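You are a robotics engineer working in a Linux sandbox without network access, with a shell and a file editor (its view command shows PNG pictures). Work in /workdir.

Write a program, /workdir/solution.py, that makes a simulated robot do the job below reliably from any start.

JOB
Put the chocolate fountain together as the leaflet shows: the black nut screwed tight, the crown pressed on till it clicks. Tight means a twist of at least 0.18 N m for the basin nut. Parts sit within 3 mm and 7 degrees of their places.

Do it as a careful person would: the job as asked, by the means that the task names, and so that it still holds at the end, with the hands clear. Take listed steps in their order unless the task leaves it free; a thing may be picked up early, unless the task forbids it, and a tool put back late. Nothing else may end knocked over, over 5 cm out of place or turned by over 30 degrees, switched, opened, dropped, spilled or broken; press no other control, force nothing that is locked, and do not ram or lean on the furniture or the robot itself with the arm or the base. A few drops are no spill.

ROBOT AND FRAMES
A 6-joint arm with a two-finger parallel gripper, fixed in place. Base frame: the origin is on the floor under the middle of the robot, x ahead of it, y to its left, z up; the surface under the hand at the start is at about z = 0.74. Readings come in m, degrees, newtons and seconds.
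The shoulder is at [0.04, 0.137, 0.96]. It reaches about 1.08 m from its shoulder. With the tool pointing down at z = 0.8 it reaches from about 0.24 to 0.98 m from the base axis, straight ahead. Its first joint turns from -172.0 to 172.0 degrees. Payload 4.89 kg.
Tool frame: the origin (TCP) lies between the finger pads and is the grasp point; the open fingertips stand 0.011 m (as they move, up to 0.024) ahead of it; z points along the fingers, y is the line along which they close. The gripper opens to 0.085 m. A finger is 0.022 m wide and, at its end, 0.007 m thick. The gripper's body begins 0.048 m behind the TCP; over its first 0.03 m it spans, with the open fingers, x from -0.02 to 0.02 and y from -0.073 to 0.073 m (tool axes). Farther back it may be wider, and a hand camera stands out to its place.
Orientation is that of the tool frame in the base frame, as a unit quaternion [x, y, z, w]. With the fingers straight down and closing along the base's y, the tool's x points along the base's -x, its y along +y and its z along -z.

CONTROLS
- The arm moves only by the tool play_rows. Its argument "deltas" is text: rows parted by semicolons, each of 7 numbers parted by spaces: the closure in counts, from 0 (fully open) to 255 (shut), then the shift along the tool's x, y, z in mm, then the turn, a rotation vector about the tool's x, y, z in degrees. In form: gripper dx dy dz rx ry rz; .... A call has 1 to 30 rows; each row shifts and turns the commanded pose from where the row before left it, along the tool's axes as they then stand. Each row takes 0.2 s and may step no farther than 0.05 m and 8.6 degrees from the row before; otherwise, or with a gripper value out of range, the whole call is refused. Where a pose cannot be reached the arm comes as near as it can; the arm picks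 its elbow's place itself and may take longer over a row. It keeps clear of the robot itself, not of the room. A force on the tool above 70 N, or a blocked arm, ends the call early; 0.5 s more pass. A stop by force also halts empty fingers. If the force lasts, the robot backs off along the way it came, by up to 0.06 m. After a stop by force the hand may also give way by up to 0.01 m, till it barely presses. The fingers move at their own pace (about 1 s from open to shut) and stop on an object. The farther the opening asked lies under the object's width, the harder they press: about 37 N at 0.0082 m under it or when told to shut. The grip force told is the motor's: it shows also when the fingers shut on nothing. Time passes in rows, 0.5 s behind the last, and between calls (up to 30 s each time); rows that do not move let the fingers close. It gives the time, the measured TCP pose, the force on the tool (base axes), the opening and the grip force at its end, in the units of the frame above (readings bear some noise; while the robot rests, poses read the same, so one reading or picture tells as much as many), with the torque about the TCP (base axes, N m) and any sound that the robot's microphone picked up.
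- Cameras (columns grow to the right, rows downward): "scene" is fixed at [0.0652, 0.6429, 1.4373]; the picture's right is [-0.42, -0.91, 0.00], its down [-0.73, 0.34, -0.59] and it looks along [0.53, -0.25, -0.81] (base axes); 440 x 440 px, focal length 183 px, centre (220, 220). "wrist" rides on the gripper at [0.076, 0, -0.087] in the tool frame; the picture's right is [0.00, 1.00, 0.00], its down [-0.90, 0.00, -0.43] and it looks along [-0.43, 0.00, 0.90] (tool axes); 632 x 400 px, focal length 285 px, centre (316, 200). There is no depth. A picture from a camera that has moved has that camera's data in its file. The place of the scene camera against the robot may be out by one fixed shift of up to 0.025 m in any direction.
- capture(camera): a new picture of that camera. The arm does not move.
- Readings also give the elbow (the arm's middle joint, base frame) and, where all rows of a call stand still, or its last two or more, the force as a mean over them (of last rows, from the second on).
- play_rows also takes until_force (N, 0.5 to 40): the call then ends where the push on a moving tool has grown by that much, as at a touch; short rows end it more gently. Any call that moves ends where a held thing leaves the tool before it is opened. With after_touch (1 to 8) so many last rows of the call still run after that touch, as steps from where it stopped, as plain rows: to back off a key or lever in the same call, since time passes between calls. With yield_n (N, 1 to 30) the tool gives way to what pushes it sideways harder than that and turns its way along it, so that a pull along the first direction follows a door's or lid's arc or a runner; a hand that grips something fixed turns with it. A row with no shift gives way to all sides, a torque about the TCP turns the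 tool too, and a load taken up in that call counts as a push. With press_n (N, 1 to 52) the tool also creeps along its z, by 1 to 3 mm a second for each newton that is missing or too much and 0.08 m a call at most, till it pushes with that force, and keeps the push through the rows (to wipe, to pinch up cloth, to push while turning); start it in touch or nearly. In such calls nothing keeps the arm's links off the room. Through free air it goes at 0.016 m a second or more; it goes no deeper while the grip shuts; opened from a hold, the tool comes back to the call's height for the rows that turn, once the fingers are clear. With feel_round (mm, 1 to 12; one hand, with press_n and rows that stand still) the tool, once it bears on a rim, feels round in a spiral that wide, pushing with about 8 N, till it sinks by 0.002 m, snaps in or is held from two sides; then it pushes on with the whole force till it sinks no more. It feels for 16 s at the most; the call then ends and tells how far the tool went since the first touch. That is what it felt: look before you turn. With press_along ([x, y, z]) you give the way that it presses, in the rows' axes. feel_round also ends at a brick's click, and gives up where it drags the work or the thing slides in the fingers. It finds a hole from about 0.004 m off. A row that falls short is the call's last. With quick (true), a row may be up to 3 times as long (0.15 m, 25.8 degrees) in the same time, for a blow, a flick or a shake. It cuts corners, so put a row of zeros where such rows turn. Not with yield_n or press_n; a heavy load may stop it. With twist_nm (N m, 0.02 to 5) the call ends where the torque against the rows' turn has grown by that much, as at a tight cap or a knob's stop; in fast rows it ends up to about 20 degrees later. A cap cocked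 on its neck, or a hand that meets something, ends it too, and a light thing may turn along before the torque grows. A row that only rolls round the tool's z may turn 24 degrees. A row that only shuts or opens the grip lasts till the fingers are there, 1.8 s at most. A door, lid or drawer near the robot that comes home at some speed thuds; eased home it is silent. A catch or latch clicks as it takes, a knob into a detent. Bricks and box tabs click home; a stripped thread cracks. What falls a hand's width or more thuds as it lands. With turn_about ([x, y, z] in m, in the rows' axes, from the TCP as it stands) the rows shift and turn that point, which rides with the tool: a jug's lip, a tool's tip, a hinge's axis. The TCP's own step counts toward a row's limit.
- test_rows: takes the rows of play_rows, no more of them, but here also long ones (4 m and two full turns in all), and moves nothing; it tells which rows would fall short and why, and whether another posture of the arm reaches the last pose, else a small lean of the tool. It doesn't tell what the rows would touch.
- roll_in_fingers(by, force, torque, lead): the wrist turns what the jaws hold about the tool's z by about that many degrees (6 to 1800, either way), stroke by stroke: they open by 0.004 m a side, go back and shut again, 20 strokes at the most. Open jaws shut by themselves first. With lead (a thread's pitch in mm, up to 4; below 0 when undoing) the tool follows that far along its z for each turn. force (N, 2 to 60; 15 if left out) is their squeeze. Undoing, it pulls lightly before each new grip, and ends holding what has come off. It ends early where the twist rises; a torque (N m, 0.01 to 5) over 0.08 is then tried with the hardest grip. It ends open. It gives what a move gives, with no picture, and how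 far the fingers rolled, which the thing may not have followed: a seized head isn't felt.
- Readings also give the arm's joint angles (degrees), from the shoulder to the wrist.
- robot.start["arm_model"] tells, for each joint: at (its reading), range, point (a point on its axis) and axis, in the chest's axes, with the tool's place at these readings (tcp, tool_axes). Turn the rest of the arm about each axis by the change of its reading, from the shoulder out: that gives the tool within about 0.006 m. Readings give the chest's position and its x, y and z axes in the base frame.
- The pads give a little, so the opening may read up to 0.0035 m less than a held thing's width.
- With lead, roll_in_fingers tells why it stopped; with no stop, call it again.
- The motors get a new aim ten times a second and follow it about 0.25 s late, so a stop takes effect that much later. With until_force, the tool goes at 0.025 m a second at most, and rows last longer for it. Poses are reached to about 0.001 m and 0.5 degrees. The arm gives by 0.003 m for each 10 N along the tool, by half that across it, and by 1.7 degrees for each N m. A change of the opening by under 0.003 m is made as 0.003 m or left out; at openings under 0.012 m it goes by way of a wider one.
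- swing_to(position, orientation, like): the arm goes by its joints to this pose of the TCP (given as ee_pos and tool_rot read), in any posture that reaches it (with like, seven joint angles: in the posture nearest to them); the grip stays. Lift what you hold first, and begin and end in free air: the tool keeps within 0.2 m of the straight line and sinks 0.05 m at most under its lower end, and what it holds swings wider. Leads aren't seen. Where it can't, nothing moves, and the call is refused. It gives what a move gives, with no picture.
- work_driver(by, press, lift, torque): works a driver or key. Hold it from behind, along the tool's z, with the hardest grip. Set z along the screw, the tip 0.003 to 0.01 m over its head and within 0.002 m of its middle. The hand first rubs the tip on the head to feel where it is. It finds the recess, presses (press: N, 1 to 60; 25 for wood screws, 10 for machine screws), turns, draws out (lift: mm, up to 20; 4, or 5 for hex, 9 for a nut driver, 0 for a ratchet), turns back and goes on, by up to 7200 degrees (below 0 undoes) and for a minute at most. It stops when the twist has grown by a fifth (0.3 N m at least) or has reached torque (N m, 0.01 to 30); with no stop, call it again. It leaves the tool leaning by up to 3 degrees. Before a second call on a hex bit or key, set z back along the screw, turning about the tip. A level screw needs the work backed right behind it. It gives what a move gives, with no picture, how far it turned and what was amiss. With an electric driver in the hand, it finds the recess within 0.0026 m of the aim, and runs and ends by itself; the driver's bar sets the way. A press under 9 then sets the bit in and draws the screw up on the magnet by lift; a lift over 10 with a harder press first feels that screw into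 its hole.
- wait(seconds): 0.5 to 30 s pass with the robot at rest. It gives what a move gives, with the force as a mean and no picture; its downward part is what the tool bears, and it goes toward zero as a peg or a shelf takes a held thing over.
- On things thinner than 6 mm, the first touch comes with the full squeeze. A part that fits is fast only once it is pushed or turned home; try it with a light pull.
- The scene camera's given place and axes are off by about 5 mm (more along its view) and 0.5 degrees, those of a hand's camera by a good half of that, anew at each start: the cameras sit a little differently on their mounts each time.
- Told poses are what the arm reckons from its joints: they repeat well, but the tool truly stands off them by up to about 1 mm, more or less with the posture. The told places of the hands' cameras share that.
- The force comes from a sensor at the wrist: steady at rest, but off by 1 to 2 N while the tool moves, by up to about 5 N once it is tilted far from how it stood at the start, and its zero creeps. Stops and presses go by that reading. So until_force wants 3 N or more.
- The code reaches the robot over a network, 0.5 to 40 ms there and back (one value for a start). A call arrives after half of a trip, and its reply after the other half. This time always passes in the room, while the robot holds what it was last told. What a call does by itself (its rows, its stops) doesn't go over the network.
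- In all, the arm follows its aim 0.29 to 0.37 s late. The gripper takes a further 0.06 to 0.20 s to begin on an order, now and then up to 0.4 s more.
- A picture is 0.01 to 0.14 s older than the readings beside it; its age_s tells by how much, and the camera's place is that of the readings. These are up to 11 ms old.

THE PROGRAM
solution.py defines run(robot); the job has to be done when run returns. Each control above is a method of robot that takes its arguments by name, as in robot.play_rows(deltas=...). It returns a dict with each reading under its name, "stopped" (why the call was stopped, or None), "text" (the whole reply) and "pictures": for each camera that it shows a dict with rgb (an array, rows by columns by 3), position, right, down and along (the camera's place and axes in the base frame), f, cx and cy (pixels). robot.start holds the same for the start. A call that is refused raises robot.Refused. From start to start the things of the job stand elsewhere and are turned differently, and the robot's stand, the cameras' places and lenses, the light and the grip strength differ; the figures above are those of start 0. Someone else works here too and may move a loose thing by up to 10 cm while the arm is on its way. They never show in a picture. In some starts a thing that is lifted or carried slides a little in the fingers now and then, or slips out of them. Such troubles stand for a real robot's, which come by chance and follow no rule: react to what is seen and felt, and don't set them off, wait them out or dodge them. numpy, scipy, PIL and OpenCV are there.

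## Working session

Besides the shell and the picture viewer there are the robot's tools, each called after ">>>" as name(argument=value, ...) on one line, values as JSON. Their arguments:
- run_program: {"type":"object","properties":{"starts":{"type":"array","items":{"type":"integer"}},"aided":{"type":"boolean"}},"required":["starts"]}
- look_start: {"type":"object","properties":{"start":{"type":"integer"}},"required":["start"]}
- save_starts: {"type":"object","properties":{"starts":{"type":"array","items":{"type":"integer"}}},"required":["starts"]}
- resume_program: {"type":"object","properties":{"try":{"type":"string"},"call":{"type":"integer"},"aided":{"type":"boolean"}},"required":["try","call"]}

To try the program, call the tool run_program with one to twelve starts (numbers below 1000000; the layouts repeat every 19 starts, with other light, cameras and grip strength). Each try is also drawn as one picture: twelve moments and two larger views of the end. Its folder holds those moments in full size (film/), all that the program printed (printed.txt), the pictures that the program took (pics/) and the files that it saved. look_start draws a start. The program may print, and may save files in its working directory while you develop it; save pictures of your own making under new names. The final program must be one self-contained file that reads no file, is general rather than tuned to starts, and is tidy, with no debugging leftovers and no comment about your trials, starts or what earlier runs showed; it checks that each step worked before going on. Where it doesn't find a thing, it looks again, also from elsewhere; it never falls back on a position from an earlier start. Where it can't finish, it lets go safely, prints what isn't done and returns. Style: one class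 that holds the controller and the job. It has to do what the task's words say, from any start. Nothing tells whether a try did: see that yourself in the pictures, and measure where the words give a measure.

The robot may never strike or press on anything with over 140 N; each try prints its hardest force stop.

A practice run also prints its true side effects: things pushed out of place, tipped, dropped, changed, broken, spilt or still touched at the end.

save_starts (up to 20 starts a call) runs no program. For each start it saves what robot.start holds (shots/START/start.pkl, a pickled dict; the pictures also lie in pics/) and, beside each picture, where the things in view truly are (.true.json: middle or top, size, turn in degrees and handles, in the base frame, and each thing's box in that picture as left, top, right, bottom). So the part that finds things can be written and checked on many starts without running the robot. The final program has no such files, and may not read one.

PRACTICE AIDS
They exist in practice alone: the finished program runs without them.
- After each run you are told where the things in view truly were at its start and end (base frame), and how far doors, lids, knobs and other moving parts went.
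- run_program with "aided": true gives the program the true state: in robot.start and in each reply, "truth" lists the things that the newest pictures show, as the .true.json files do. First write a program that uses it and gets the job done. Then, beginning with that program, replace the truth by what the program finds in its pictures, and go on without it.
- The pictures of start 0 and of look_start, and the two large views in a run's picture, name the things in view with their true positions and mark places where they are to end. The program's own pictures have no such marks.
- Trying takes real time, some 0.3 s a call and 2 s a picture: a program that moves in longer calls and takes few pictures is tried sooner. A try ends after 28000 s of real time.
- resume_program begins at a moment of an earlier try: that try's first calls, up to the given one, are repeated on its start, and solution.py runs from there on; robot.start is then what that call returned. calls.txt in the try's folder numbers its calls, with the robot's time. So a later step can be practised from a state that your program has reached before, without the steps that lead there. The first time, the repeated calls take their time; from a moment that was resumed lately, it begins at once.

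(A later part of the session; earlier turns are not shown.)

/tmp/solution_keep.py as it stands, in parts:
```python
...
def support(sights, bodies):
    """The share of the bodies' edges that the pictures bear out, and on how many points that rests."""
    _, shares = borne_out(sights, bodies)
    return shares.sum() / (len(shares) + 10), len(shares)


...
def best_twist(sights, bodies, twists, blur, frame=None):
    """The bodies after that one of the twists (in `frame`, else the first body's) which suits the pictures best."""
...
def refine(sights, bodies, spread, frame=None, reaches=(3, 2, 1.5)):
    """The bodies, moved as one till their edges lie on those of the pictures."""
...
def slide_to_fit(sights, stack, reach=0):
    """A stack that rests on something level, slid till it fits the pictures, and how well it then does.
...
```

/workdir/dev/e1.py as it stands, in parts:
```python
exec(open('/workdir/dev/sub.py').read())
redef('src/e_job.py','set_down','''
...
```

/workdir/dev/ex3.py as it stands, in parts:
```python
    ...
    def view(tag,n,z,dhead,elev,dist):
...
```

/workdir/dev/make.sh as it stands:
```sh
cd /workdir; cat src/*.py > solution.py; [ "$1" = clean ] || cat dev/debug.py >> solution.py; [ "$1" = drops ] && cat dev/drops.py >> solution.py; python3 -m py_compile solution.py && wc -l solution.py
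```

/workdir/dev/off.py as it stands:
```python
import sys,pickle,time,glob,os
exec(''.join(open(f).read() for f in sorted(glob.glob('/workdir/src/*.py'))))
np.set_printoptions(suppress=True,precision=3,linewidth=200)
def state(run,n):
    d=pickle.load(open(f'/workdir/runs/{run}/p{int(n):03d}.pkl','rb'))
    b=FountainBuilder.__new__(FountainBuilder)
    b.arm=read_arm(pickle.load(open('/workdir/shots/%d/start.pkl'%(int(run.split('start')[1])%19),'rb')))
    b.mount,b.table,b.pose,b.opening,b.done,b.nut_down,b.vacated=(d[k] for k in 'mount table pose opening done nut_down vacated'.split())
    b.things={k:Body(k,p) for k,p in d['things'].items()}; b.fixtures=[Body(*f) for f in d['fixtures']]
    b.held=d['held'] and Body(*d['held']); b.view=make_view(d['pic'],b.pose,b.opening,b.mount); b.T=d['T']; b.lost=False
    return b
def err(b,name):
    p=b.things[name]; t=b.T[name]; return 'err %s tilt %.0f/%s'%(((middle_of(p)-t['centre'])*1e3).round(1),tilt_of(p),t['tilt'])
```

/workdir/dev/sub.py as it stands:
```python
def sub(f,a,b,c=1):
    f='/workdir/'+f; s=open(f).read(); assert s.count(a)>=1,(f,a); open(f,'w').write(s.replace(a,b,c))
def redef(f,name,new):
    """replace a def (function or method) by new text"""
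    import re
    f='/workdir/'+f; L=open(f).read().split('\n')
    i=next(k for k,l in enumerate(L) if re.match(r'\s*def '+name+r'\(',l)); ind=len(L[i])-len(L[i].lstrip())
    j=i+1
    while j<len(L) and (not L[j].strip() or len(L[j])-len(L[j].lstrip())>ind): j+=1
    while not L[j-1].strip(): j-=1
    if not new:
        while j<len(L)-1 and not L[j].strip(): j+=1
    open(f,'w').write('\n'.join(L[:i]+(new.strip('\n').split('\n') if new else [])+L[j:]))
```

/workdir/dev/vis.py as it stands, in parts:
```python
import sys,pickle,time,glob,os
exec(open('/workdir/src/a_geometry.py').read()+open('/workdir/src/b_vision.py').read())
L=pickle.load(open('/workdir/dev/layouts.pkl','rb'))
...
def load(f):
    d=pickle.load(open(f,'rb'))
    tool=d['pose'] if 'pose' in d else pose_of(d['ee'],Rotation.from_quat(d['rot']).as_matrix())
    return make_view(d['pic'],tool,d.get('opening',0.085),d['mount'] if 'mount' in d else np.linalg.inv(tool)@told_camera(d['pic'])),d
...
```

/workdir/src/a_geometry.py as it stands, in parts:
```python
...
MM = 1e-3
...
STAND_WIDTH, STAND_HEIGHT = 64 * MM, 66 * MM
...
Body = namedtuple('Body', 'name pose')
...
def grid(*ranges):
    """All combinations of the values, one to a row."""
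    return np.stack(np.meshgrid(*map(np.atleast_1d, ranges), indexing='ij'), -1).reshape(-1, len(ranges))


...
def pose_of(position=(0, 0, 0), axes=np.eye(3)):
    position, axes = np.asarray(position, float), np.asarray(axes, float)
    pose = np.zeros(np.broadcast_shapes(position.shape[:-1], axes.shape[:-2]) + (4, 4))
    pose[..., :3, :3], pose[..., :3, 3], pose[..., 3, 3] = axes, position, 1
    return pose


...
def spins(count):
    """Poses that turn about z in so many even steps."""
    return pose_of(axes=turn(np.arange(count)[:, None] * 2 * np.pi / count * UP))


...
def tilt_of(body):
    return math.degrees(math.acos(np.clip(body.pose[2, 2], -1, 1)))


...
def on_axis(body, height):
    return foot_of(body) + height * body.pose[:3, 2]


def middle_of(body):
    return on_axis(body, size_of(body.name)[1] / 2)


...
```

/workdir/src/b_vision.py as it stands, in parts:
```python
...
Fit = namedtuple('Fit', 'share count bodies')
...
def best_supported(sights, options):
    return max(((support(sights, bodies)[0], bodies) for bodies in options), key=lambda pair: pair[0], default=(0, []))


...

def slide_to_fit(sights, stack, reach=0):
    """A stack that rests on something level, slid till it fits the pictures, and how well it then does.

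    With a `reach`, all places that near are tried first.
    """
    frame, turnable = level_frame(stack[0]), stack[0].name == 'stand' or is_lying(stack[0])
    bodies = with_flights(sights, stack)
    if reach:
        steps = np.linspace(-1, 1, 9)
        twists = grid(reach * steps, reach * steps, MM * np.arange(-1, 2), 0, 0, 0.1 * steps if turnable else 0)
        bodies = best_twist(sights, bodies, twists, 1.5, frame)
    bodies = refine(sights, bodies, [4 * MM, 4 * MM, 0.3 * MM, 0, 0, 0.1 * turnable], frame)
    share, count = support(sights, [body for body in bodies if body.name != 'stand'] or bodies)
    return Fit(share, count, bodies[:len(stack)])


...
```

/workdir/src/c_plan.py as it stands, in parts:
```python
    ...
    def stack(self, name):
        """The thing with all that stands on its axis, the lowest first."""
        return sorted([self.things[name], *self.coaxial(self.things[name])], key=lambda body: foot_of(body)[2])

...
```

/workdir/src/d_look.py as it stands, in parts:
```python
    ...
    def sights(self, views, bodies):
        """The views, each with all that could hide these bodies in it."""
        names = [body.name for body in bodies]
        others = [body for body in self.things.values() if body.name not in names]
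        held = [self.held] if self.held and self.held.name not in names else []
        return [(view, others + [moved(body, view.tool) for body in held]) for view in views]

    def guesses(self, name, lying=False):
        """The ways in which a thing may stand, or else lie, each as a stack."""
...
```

View /workdir/dev/m.png

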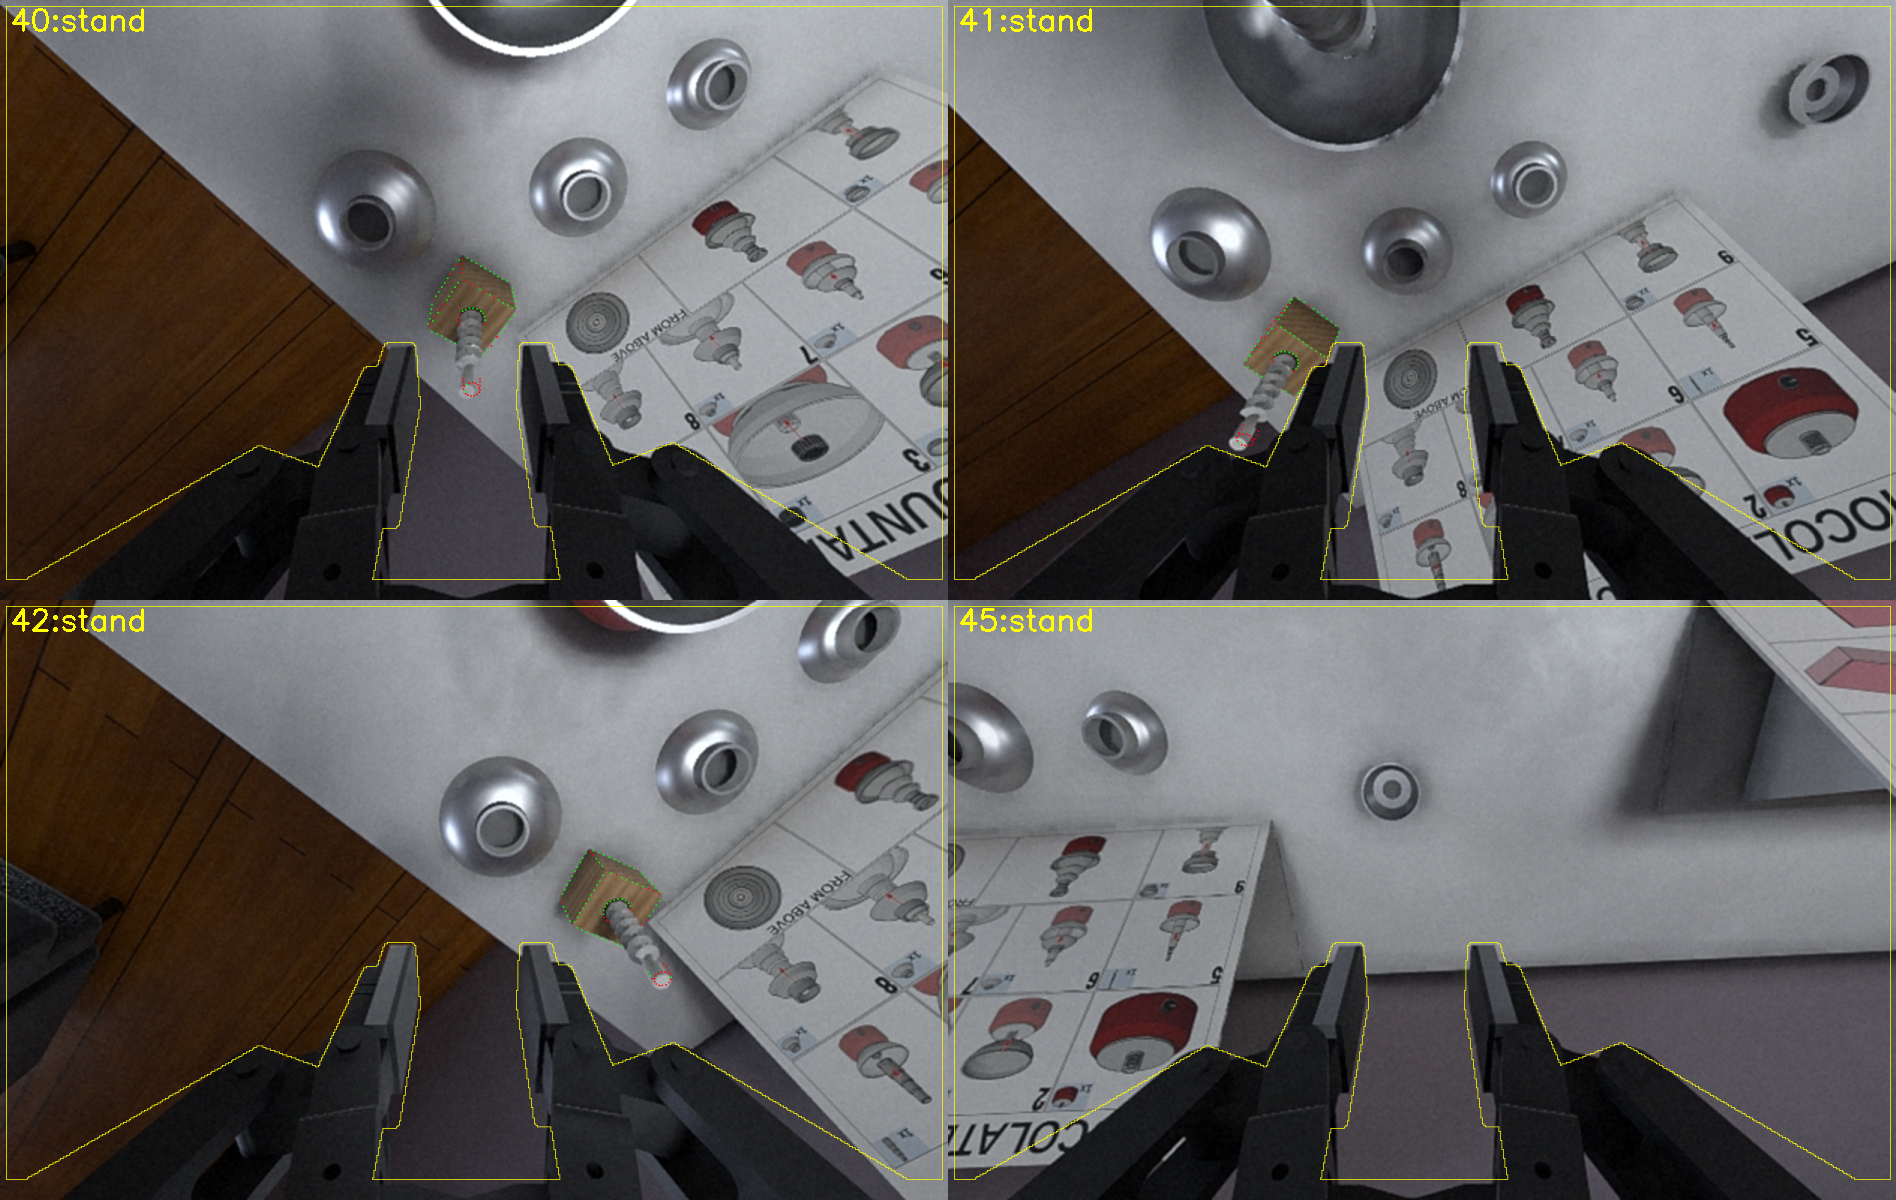

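```bash
cd /workdir; cat > dev/t22.py <<'EOF'
exec(open('/workdir/dev/off.py').read())
def test(run,n):
    b=state(run,n); b.things.pop('auger',None); stack=b.guesses('auger')[0]; s=b.sights([b.view],stack)
    if support(s,stack[:1])[1]<20: return
    f=slide_to_fit(s,stack); st,au=f.bodies
    s2=[(v,o+[st]) for v,o in s]; best=[]
    steps=np.linspace(-.035,.035,7)
    for p in au.pose@spins(10):
        bs=best_twist(s2,[au,Body('flights',p)],grid(0,0,0,steps,steps,0),1)
        bs=refine(s2,bs,[.5*MM,.5*MM,.3*MM,.01,.01,.2]); best.append((support(s2,bs),bs))
    sh,bs=max(best,key=lambda x:x[0][0])
    print(run,n,'dist %.2f'%np.linalg.norm(b.view.camera[:3,3]-middle_of(au)),'now %.2f/%d'%f[:2],'lean %.2f/%d'%sh,'tilt %.1f'%tilt_of(bs[0]),'true',b.T['auger']['tilt'],b.T['auger']['centre'][2])
for n in (37,38,39,40,41,42,43,44,46,47): test('028_start49',n)
for r in ('022_start2','022_start8','022_start11','022_start15'):
    for n in range(44,51): test(r,n)
for r in ('024_start38','024_start39','024_start40','024_start43','024_start47','024_start48'):
    for n in (5,6): test(r,n) if 'stand' in pickle.load(open(f'/workdir/runs/{r}/p{n:03d}.pkl','rb'))['things'] else None
EOF
OMP_NUM_THREADS=1 python3 dev/t22.py
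```

```text
028_start49 37 dist 0.25 now 0.46/131 lean 0.47/116 tilt 0.1 true 0 0.835
028_start49 38 dist 0.25 now 0.44/131 lean 0.46/116 tilt 0.1 true 0 0.835
028_start49 39 dist 0.19 now 0.59/179 lean 0.67/155 tilt 0.1 true 0 0.835
028_start49 40 dist 0.40 now 0.26/84 lean 0.47/78 tilt 1.1 true 1 0.835
028_start49 41 dist 0.45 now 0.26/84 lean 0.50/70 tilt 1.0 true 1 0.835
028_start49 42 dist 0.42 now 0.31/87 lean 0.53/72 tilt 1.3 true 1 0.835
028_start49 43 dist 0.47 now 0.28/84 lean 0.50/68 tilt 0.9 true 1 0.835
028_start49 44 dist 0.46 now 0.28/86 lean 0.57/70 tilt 0.8 true 1 0.835
022_start2 44 dist 0.46 now 0.36/72 lean 0.40/66 tilt 1.0 true 0 0.835
022_start2 45 dist 0.21 now 0.54/170 lean 0.64/143 tilt 0.3 true 0 0.835
022_start2 46 dist 0.22 now 0.63/109 lean 0.62/109 tilt 0.1 true 0 0.835
022_start2 47 dist 0.16 now 0.56/217 lean 0.65/187 tilt 0.1 true 0 0.835
022_start2 48 dist 0.43 now 0.07/86 lean 0.09/71 tilt 2.8 true 90 0.751
022_start2 49 dist 0.52 now 0.14/25 lean 0.19/14 tilt 2.5 true 90 0.751
022_start2 50 dist 0.25 now 0.00/0 lean 0.00/0 tilt 2.8 true 90 0.751
022_start8 44 dist 0.49 now 0.32/48 lean 0.39/32 tilt 1.4 true 0 0.835
022_start8 45 dist 0.25 now 0.54/136 lean 0.59/116 tilt 0.1 true 0 0.835
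022_start8 46 dist 0.25 now 0.55/136 lean 0.60/116 tilt 0.1 true 0 0.835
022_start8 47 dist 0.18 now 0.64/195 lean 0.72/169 tilt 0.2 true 0 0.835
022_start8 48 dist 0.43 now 0.05/88 lean 0.10/72 tilt 2.9 true 90 0.751
022_start8 49 dist 0.52 now 0.23/14 lean 0.18/6 tilt 2.8 true 90 0.751
022_start8 50 dist 0.28 now 0.11/59 lean 0.18/27 tilt 2.2 true 90 0.751
022_start11 44 dist 0.25 now 0.50/135 lean 0.55/119 tilt 0.1 true 0 0.835
022_start11 45 dist 0.25 now 0.53/139 lean 0.58/118 tilt 0.1 true 0 0.835
022_start11 46 dist 0.19 now 0.62/188 lean 0.70/160 tilt 0.2 true 0 0.835
022_start11 47 dist 0.45 now 0.07/89 lean 0.08/65 tilt 2.1 true 90 0.751
022_start11 48 dist 0.53 now 0.00/0 lean 0.00/0 tilt 2.8 true 90 0.751
022_start11 49 dist 0.27 now 0.07/63 lean 0.16/31 tilt 2.1 true 90 0.751
022_start11 50 dist 0.30 now 0.00/0 lean 0.00/0 tilt 2.8 true 90 0.751
022_start15 44 dist 0.25 now 0.54/139 lean 0.62/117 tilt 0.2 true 0 0.835
022_start15 45 dist 0.25 now 0.51/143 lean 0.57/120 tilt 0.2 true 0 0.835
022_start15 46 dist 0.19 now 0.59/194 lean 0.69/162 tilt 0.1 true 0 0.835
022_start15 47 dist 0.43 now 0.12/47 lean 0.17/37 tilt 1.6 true 90 0.751
022_start15 48 dist 0.52 now 0.11/35 lean 0.19/17 tilt 1.3 true 90 0.751
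022_start15 49 dist 0.29 now 0.08/82 lean 0.11/47 tilt 2.1 true 90 0.751
```

```bash
cd /workdir; cat > /tmp/e4.py <<'EOF'
exec(open('/workdir/dev/sub.py').read())
sub('src/b_vision.py','''def slide_to_fit(sights, stack, reach=0):''','''def lean_to_fit(sights, stand, auger):
    """The auger and its flights, leaning in the stand's hole as suits the pictures best, and how well that does."""
    sights = [(view, [*others, stand]) for view, others in sights]
    hole, steps = pose_of(on_axis(auger, STAND_HEIGHT / 2)), np.linspace(-0.1, 0.1, 13)
    options = [best_twist(sights, [auger, Body('flights', pose)], grid(0, 0, 0, steps, steps, 0), 1.3, hole)
               for pose in auger.pose @ spins(8)]
    bodies = refine(sights, best_supported(sights, options)[1], [MM, MM, 0.2 * MM, 0.01, 0.01, 0.2])
    return Fit(*support(sights, bodies), [stand, bodies[0]])


def slide_to_fit(sights, stack, reach=0):''')
sub('src/b_vision.py','''    share, count = support(sights, [body for body in bodies if body.name != 'stand'] or bodies)
    return Fit(share, count, bodies[:len(stack)])
''','''    if [body.name for body in stack] == ['stand', 'auger']:
        return lean_to_fit(sights, *bodies[:2])
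    return Fit(*support(sights, bodies), bodies[:len(stack)])
''')
sub('src/b_vision.py','''The auger and its flights, leaning in''','''The auger, leaning in''')
EOF
python3 /tmp/e4.py; cat > dev/t22.py <<'EOF'
exec(open('/workdir/dev/off.py').read())
def test(run,n):
    b=state(run,n); b.things.pop('auger',None); stack=b.guesses('auger')[0]; s=b.sights([b.view],stack)
    if support(s,stack[:1])[1]<20: return
    t=time.time(); f=slide_to_fit(s,stack); st,au=f.bodies; b.things['auger']=au; t=time.time()-t
    print(run,n,'dist %.2f'%np.linalg.norm(b.view.camera[:3,3]-middle_of(au)),'now %.2f/%d'%f[:2],'tilt %.1f'%tilt_of(au),err(b,'auger'),'%.1fs'%t)
for n in (37,38,39,40,41,42,43,44,46,47): test('028_start49',n)
for r in ('022_start2','022_start8','022_start11','022_start15'):
    for n in range(44,51): test(r,n)
for r in sorted(glob.glob('/workdir/runs/02[34]*')):
    import re
    for m in re.findall(r'whereabouts p(\d+) auger',open(r+'/log.txt').read())[::2]: test(r.split('/')[-1],m)
EOF
OMP_NUM_THREADS=1 python3 dev/t22.py
```

```text
028_start49 37 dist 0.25 now 0.47/113 tilt 0.1 err [ 0.6  0.6 -0.4] tilt 0/0 0.5s
028_start49 38 dist 0.25 now 0.45/113 tilt 0.1 err [ 0.1  0.2 -0.4] tilt 0/0 0.5s
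028_start49 39 dist 0.19 now 0.64/156 tilt 0.2 err [ 0.   0.1 -0.5] tilt 0/0 0.5s
028_start49 40 dist 0.40 now 0.45/74 tilt 1.1 err [-0.5 -0.1 -0.5] tilt 1/1 0.5s
028_start49 41 dist 0.45 now 0.48/69 tilt 1.0 err [-0.6  0.8 -0.5] tilt 1/1 0.5s
028_start49 42 dist 0.41 now 0.52/76 tilt 1.3 err [-0.7  1.4 -0.5] tilt 1/1 0.4s
028_start49 43 dist 0.47 now 0.48/64 tilt 1.8 err [-1.2 -0.1 -0.5] tilt 2/1 0.5s
028_start49 44 dist 0.46 now 0.53/68 tilt 1.1 err [-0.8  0.2 -0.5] tilt 1/1 0.5s
022_start2 44 dist 0.46 now 0.40/64 tilt 4.2 err [ 3.9  1.5 -1.4] tilt 4/0 0.5s
022_start2 45 dist 0.21 now 0.62/145 tilt 0.1 err [ 0.5 -0.5 -1.3] tilt 0/0 0.4s
022_start2 46 dist 0.22 now 0.65/111 tilt 0.1 err [ 0.8 -0.3 -1.2] tilt 0/0 0.4s
022_start2 47 dist 0.16 now 0.65/186 tilt 0.0 err [ 0.6 -0.7 -0.9] tilt 0/0 0.4s
022_start2 48 dist 0.43 now 0.08/67 tilt 8.1 err [116.1  53.4  82.5] tilt 8/90 0.4s
022_start2 49 dist 0.52 now 0.22/10 tilt 5.8 err [120.9  65.1  82.8] tilt 6/90 0.5s
022_start2 50 dist 0.25 now 0.00/0 tilt 8.1 err [118.2  65.6  82.5] tilt 8/90 0.3s
022_start8 44 dist 0.50 now 0.37/29 tilt 3.4 err [ 2.8  1.9 -2. ] tilt 3/0 0.4s
022_start8 45 dist 0.25 now 0.59/118 tilt 0.1 err [-0.5 -0.3 -1.9] tilt 0/0 0.5s
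022_start8 46 dist 0.25 now 0.57/120 tilt 0.1 err [-0.2  0.  -1.7] tilt 0/0 0.4s
022_start8 47 dist 0.18 now 0.70/168 tilt 0.1 err [-0.1  0.  -2. ] tilt 0/0 0.4s
022_start8 48 dist 0.43 now 0.13/71 tilt 8.1 err [ 64.9 174.5  81.4] tilt 8/90 0.3s
022_start8 49 dist 0.51 now 0.20/11 tilt 8.1 err [ 64.9 174.1  81.5] tilt 8/90 0.4s
022_start8 50 dist 0.27 now 0.17/28 tilt 6.5 err [ 67.9 174.3  81.5] tilt 6/90 0.3s
022_start11 44 dist 0.25 now 0.56/117 tilt 0.1 err [-0.6 -0.7 -1.5] tilt 0/0 0.5s
022_start11 45 dist 0.25 now 0.60/118 tilt 0.1 err [-0.5 -0.9 -1.4] tilt 0/0 0.5s
022_start11 46 dist 0.19 now 0.69/162 tilt 0.1 err [-0.3 -0.4 -1.5] tilt 0/0 0.5s
022_start11 47 dist 0.45 now 0.10/67 tilt 7.5 err [ 48.9 166.5  82. ] tilt 7/90 0.5s
022_start11 48 dist 0.53 now 0.00/0 tilt 8.1 err [ 46.4 177.2  82. ] tilt 8/90 0.3s
022_start11 49 dist 0.26 now 0.19/34 tilt 6.0 err [ 52.  165.8  82.1] tilt 6/90 0.2s
022_start11 50 dist 0.30 now 0.00/0 tilt 8.1 err [ 48.2 176.8  82. ] tilt 8/90 0.2s
022_start15 44 dist 0.25 now 0.62/117 tilt 0.1 err [ 0.1 -0.1 -1.7] tilt 0/0 0.5s
022_start15 45 dist 0.25 now 0.53/121 tilt 0.1 err [ 1.   0.3 -1.7] tilt 0/0 0.5s
022_start15 46 dist 0.19 now 0.71/160 tilt 0.1 err [-0. -0. -2.] tilt 0/0 0.5s
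022_start15 47 dist 0.43 now 0.07/27 tilt 6.4 err [ 62.1 169.1  81. ] tilt 6/90 0.4s
022_start15 48 dist 0.51 now 0.20/23 tilt 8.2 err [ 58.6 168.4  80.7] tilt 8/90 0.5s
022_start15 49 dist 0.29 now 0.12/47 tilt 4.3 err [ 66.8 171.8  81.2] tilt 4/90 0.4s
023_start0 40 dist 0.16 now 0.57/182 tilt 0.1 err [ 0.6 -0.1 -1.1] tilt 0/0 0.3s
023_start1 41 dist 0.15 now 0.68/192 tilt 0.3 err [-1.8 -0.5 -1.3] tilt 0/0 0.4s
023_start10 38 dist 0.25 now 0.47/115 tilt 0.2 err [-0.2 -0.2 -1.3] tilt 0/0 0.5s
023_start10 40 dist 0.19 now 0.66/158 tilt 0.1 err [-0.6 -0.5 -1.4] tilt 0/0 0.4s
023_start13 38 dist 0.26 now 0.59/103 tilt 0.1 err [-1.1 -0.6 -0.5] tilt 0/0 0.4s
023_start13 40 dist 0.19 now 0.70/151 tilt 0.2 err [-0.9 -0.5 -0.6] tilt 0/0 0.5s
023_start16 37 dist 0.24 now 0.63/122 tilt 0.1 err [ 0.3 -0.1 -1. ] tilt 0/0 0.4s
023_start16 39 dist 0.18 now 0.70/169 tilt 1.5 err [ 1.3  1.6 -1.9] tilt 1/0 0.4s
023_start3 40 dist 0.25 now 0.51/116 tilt 0.1 err [ 0.4 -0.1  0.2] tilt 0/0 0.4s
023_start3 42 dist 0.18 now 0.67/167 tilt 0.1 err [ 0.2 -0.4  0. ] tilt 0/0 0.5s
023_start7 36 dist 0.25 now 0.53/116 tilt 0.1 err [-0.5 -0.9 -0.4] tilt 0/0 0.5s
023_start7 38 dist 0.18 now 0.66/166 tilt 0.1 err [ 0.1 -0.2 -0.5] tilt 0/0 0.5s
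023_start9 36 dist 0.25 now 0.46/116 tilt 0.0 err [ 0.8 -0.5 -0.3] tilt 0/0 0.5s
023_start9 38 dist 0.18 now 0.62/167 tilt 0.1 err [ 0.7 -0.3 -0.4] tilt 0/0 0.5s
024_start38 36 dist 0.21 now 0.60/143 tilt 0.1 err [ 0.6 -0.7 -0.2] tilt 0/0 0.4s
024_start38 38 dist 0.17 now 0.64/177 tilt 0.1 err [ 0.9 -0.2 -0.4] tilt 0/0 0.4s
024_start39 36 dist 0.21 now 0.53/142 tilt 1.1 err [-3.6 -1.1 -0.6] tilt 1/0 0.4s
024_start39 38 dist 0.16 now 0.66/183 tilt 0.8 err [-0.7 -0.9 -0.8] tilt 1/0 0.4s
024_start40 38 dist 0.21 now 0.65/139 tilt 0.1 err [ 1.  -0.3 -1.9] tilt 0/0 0.5s
024_start40 40 dist 0.17 now 0.63/175 tilt 2.4 err [ 2.6  0.7 -1.9] tilt 2/0 0.5s
024_start41 36 dist 0.25 now 0.51/113 tilt 0.2 err [ 0.7  0.2 -0.6] tilt 0/0 0.5s
024_start41 38 dist 0.18 now 0.64/164 tilt 0.3 err [ 0.4 -0.1 -0.5] tilt 0/0 0.5s
024_start42 36 dist 0.20 now 0.65/151 tilt 0.1 err [-0.3 -0.7 -0. ] tilt 0/0 0.5s
024_start42 38 dist 0.17 now 0.63/171 tilt 1.2 err [-1.1 -1.   0.6] tilt 1/0 0.4s
024_start43 36 dist 0.27 now 0.55/110 tilt 0.0 err [ 0.7 -0.4 -0.6] tilt 0/0 0.6s
024_start43 38 dist 0.20 now 0.64/149 tilt 0.2 err [ 0.3 -0.8 -0.4] tilt 0/0 0.5s
024_start44 41 dist 0.24 now 0.57/122 tilt 0.0 err [-0.4  0.3 -0.6] tilt 0/0 0.5s
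024_start44 43 dist 0.18 now 0.65/163 tilt 0.1 err [-0.   0.6 -0.7] tilt 0/0 0.5s
024_start45 36 dist 0.25 now 0.59/111 tilt 0.0 err [-0.2 -0.2 -0.5] tilt 0/0 0.5s
024_start45 38 dist 0.19 now 0.71/158 tilt 0.1 err [ 0.2  0.  -0.4] tilt 0/0 0.5s
024_start46 60 dist 0.25 now 0.54/117 tilt 0.0 err [ 0.4 -0.3 -0.7] tilt 0/0 0.5s
024_start46 62 dist 0.19 now 0.65/162 tilt 0.1 err [ 0.3 -0.6 -0.9] tilt 0/0 0.5s
024_start47 36 dist 0.26 now 0.59/111 tilt 0.1 err [ 0.4  0.  -1.3] tilt 0/0 0.5s
024_start47 38 dist 0.19 now 0.69/157 tilt 0.0 err [-0.1  0.1 -1.3] tilt 0/0 0.5s
024_start48 38 dist 0.24 now 0.56/120 tilt 0.1 err [-1.  -1.3 -1.5] tilt 0/0 0.5s
024_start48 40 dist 0.18 now 0.71/170 tilt 0.1 err [-1.1 -1.5 -1.7] tilt 0/0 0.5s
```

```bash
cd /workdir; cat > /tmp/e5.py <<'EOF'
exec(open('/workdir/dev/sub.py').read())
redef('src/b_vision.py','lean_to_fit','''
def lean_to_fit(sights, stand, auger, flights):
    """The auger in its stand: as it is, or leaning in the hole if that suits the pictures plainly better."""
    sights = [(view, [*others, stand]) for view, others in sights]
    hole, steps = pose_of(on_axis(auger, STAND_HEIGHT / 2)), np.linspace(-0.1, 0.1, 13)
    options = [best_twist(sights, [auger, Body('flights', pose)], grid(0, 0, 0, steps, steps, 0), 1.3, hole)
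               for pose in auger.pose @ spins(8)]
    bodies = refine(sights, best_supported(sights, options)[1], [MM, MM, 0.2 * MM, 0.01, 0.01, 0.2])
    if support(sights, bodies)[0] < support(sights, [auger, flights])[0] + 0.1:
        bodies = [auger, flights]
    return Fit(*support(sights, bodies), [stand, bodies[0]])
''')
sub('src/b_vision.py','lean_to_fit(sights, *bodies[:2])','lean_to_fit(sights, *bodies)')
EOF
python3 /tmp/e5.py;  OMP_NUM_THREADS=1 python3 dev/t22.py | awk '$4<0.3 && $8>0.25 && $0!~/\/90/ || NR<9 || $6<"0.47" && $0!~/\/90/'
```

```text
028_start49 37 dist 0.25 now 0.47/116 tilt 0.0 err [ 0.3  0.4 -0.4] tilt 0/0 0.4s
028_start49 38 dist 0.25 now 0.44/112 tilt 0.0 err [ 0.1  0.2 -0.4] tilt 0/0 0.6s
028_start49 39 dist 0.19 now 0.66/155 tilt 0.0 err [-0.2 -0.1 -0.6] tilt 0/0 0.5s
028_start49 40 dist 0.40 now 0.45/74 tilt 1.1 err [-0.5 -0.1 -0.5] tilt 1/1 0.4s
028_start49 41 dist 0.45 now 0.48/69 tilt 1.0 err [-0.6  0.8 -0.5] tilt 1/1 0.6s
028_start49 42 dist 0.41 now 0.52/76 tilt 1.3 err [-0.7  1.4 -0.5] tilt 1/1 0.6s
028_start49 43 dist 0.47 now 0.48/64 tilt 1.8 err [-1.2 -0.1 -0.5] tilt 2/1 0.6s
028_start49 44 dist 0.46 now 0.53/68 tilt 1.1 err [-0.8  0.2 -0.5] tilt 1/1 0.6s
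022_start2 44 dist 0.46 now 0.38/69 tilt 0.0 err [ 0.4 -0.7 -1.3] tilt 0/0 0.6s
022_start8 44 dist 0.49 now 0.40/30 tilt 0.0 err [-0.1  0.3 -1.9] tilt 0/0 0.5s
023_start10 38 dist 0.25 now 0.44/116 tilt 0.0 err [-0.1 -0.1 -1.3] tilt 0/0 0.5s
023_start9 36 dist 0.25 now 0.38/115 tilt 0.0 err [ 1.1 -0.3 -0.3] tilt 0/0 0.5s
```

```bash
cd /workdir; export OMP_NUM_THREADS=1; bash dev/make.sh; wc -l src/*.py solution.py; awk 'length>120' src/*.py; python -c "import ast;ast.parse(open('solution.py').read())"
```

```text
1606 solution.py
   367 src/a_geometry.py
   482 src/b_vision.py
   114 src/c_head.py
   136 src/c_plan.py
   220 src/d_look.py
   225 src/e_job.py
  1606 solution.py
  3150 total
```

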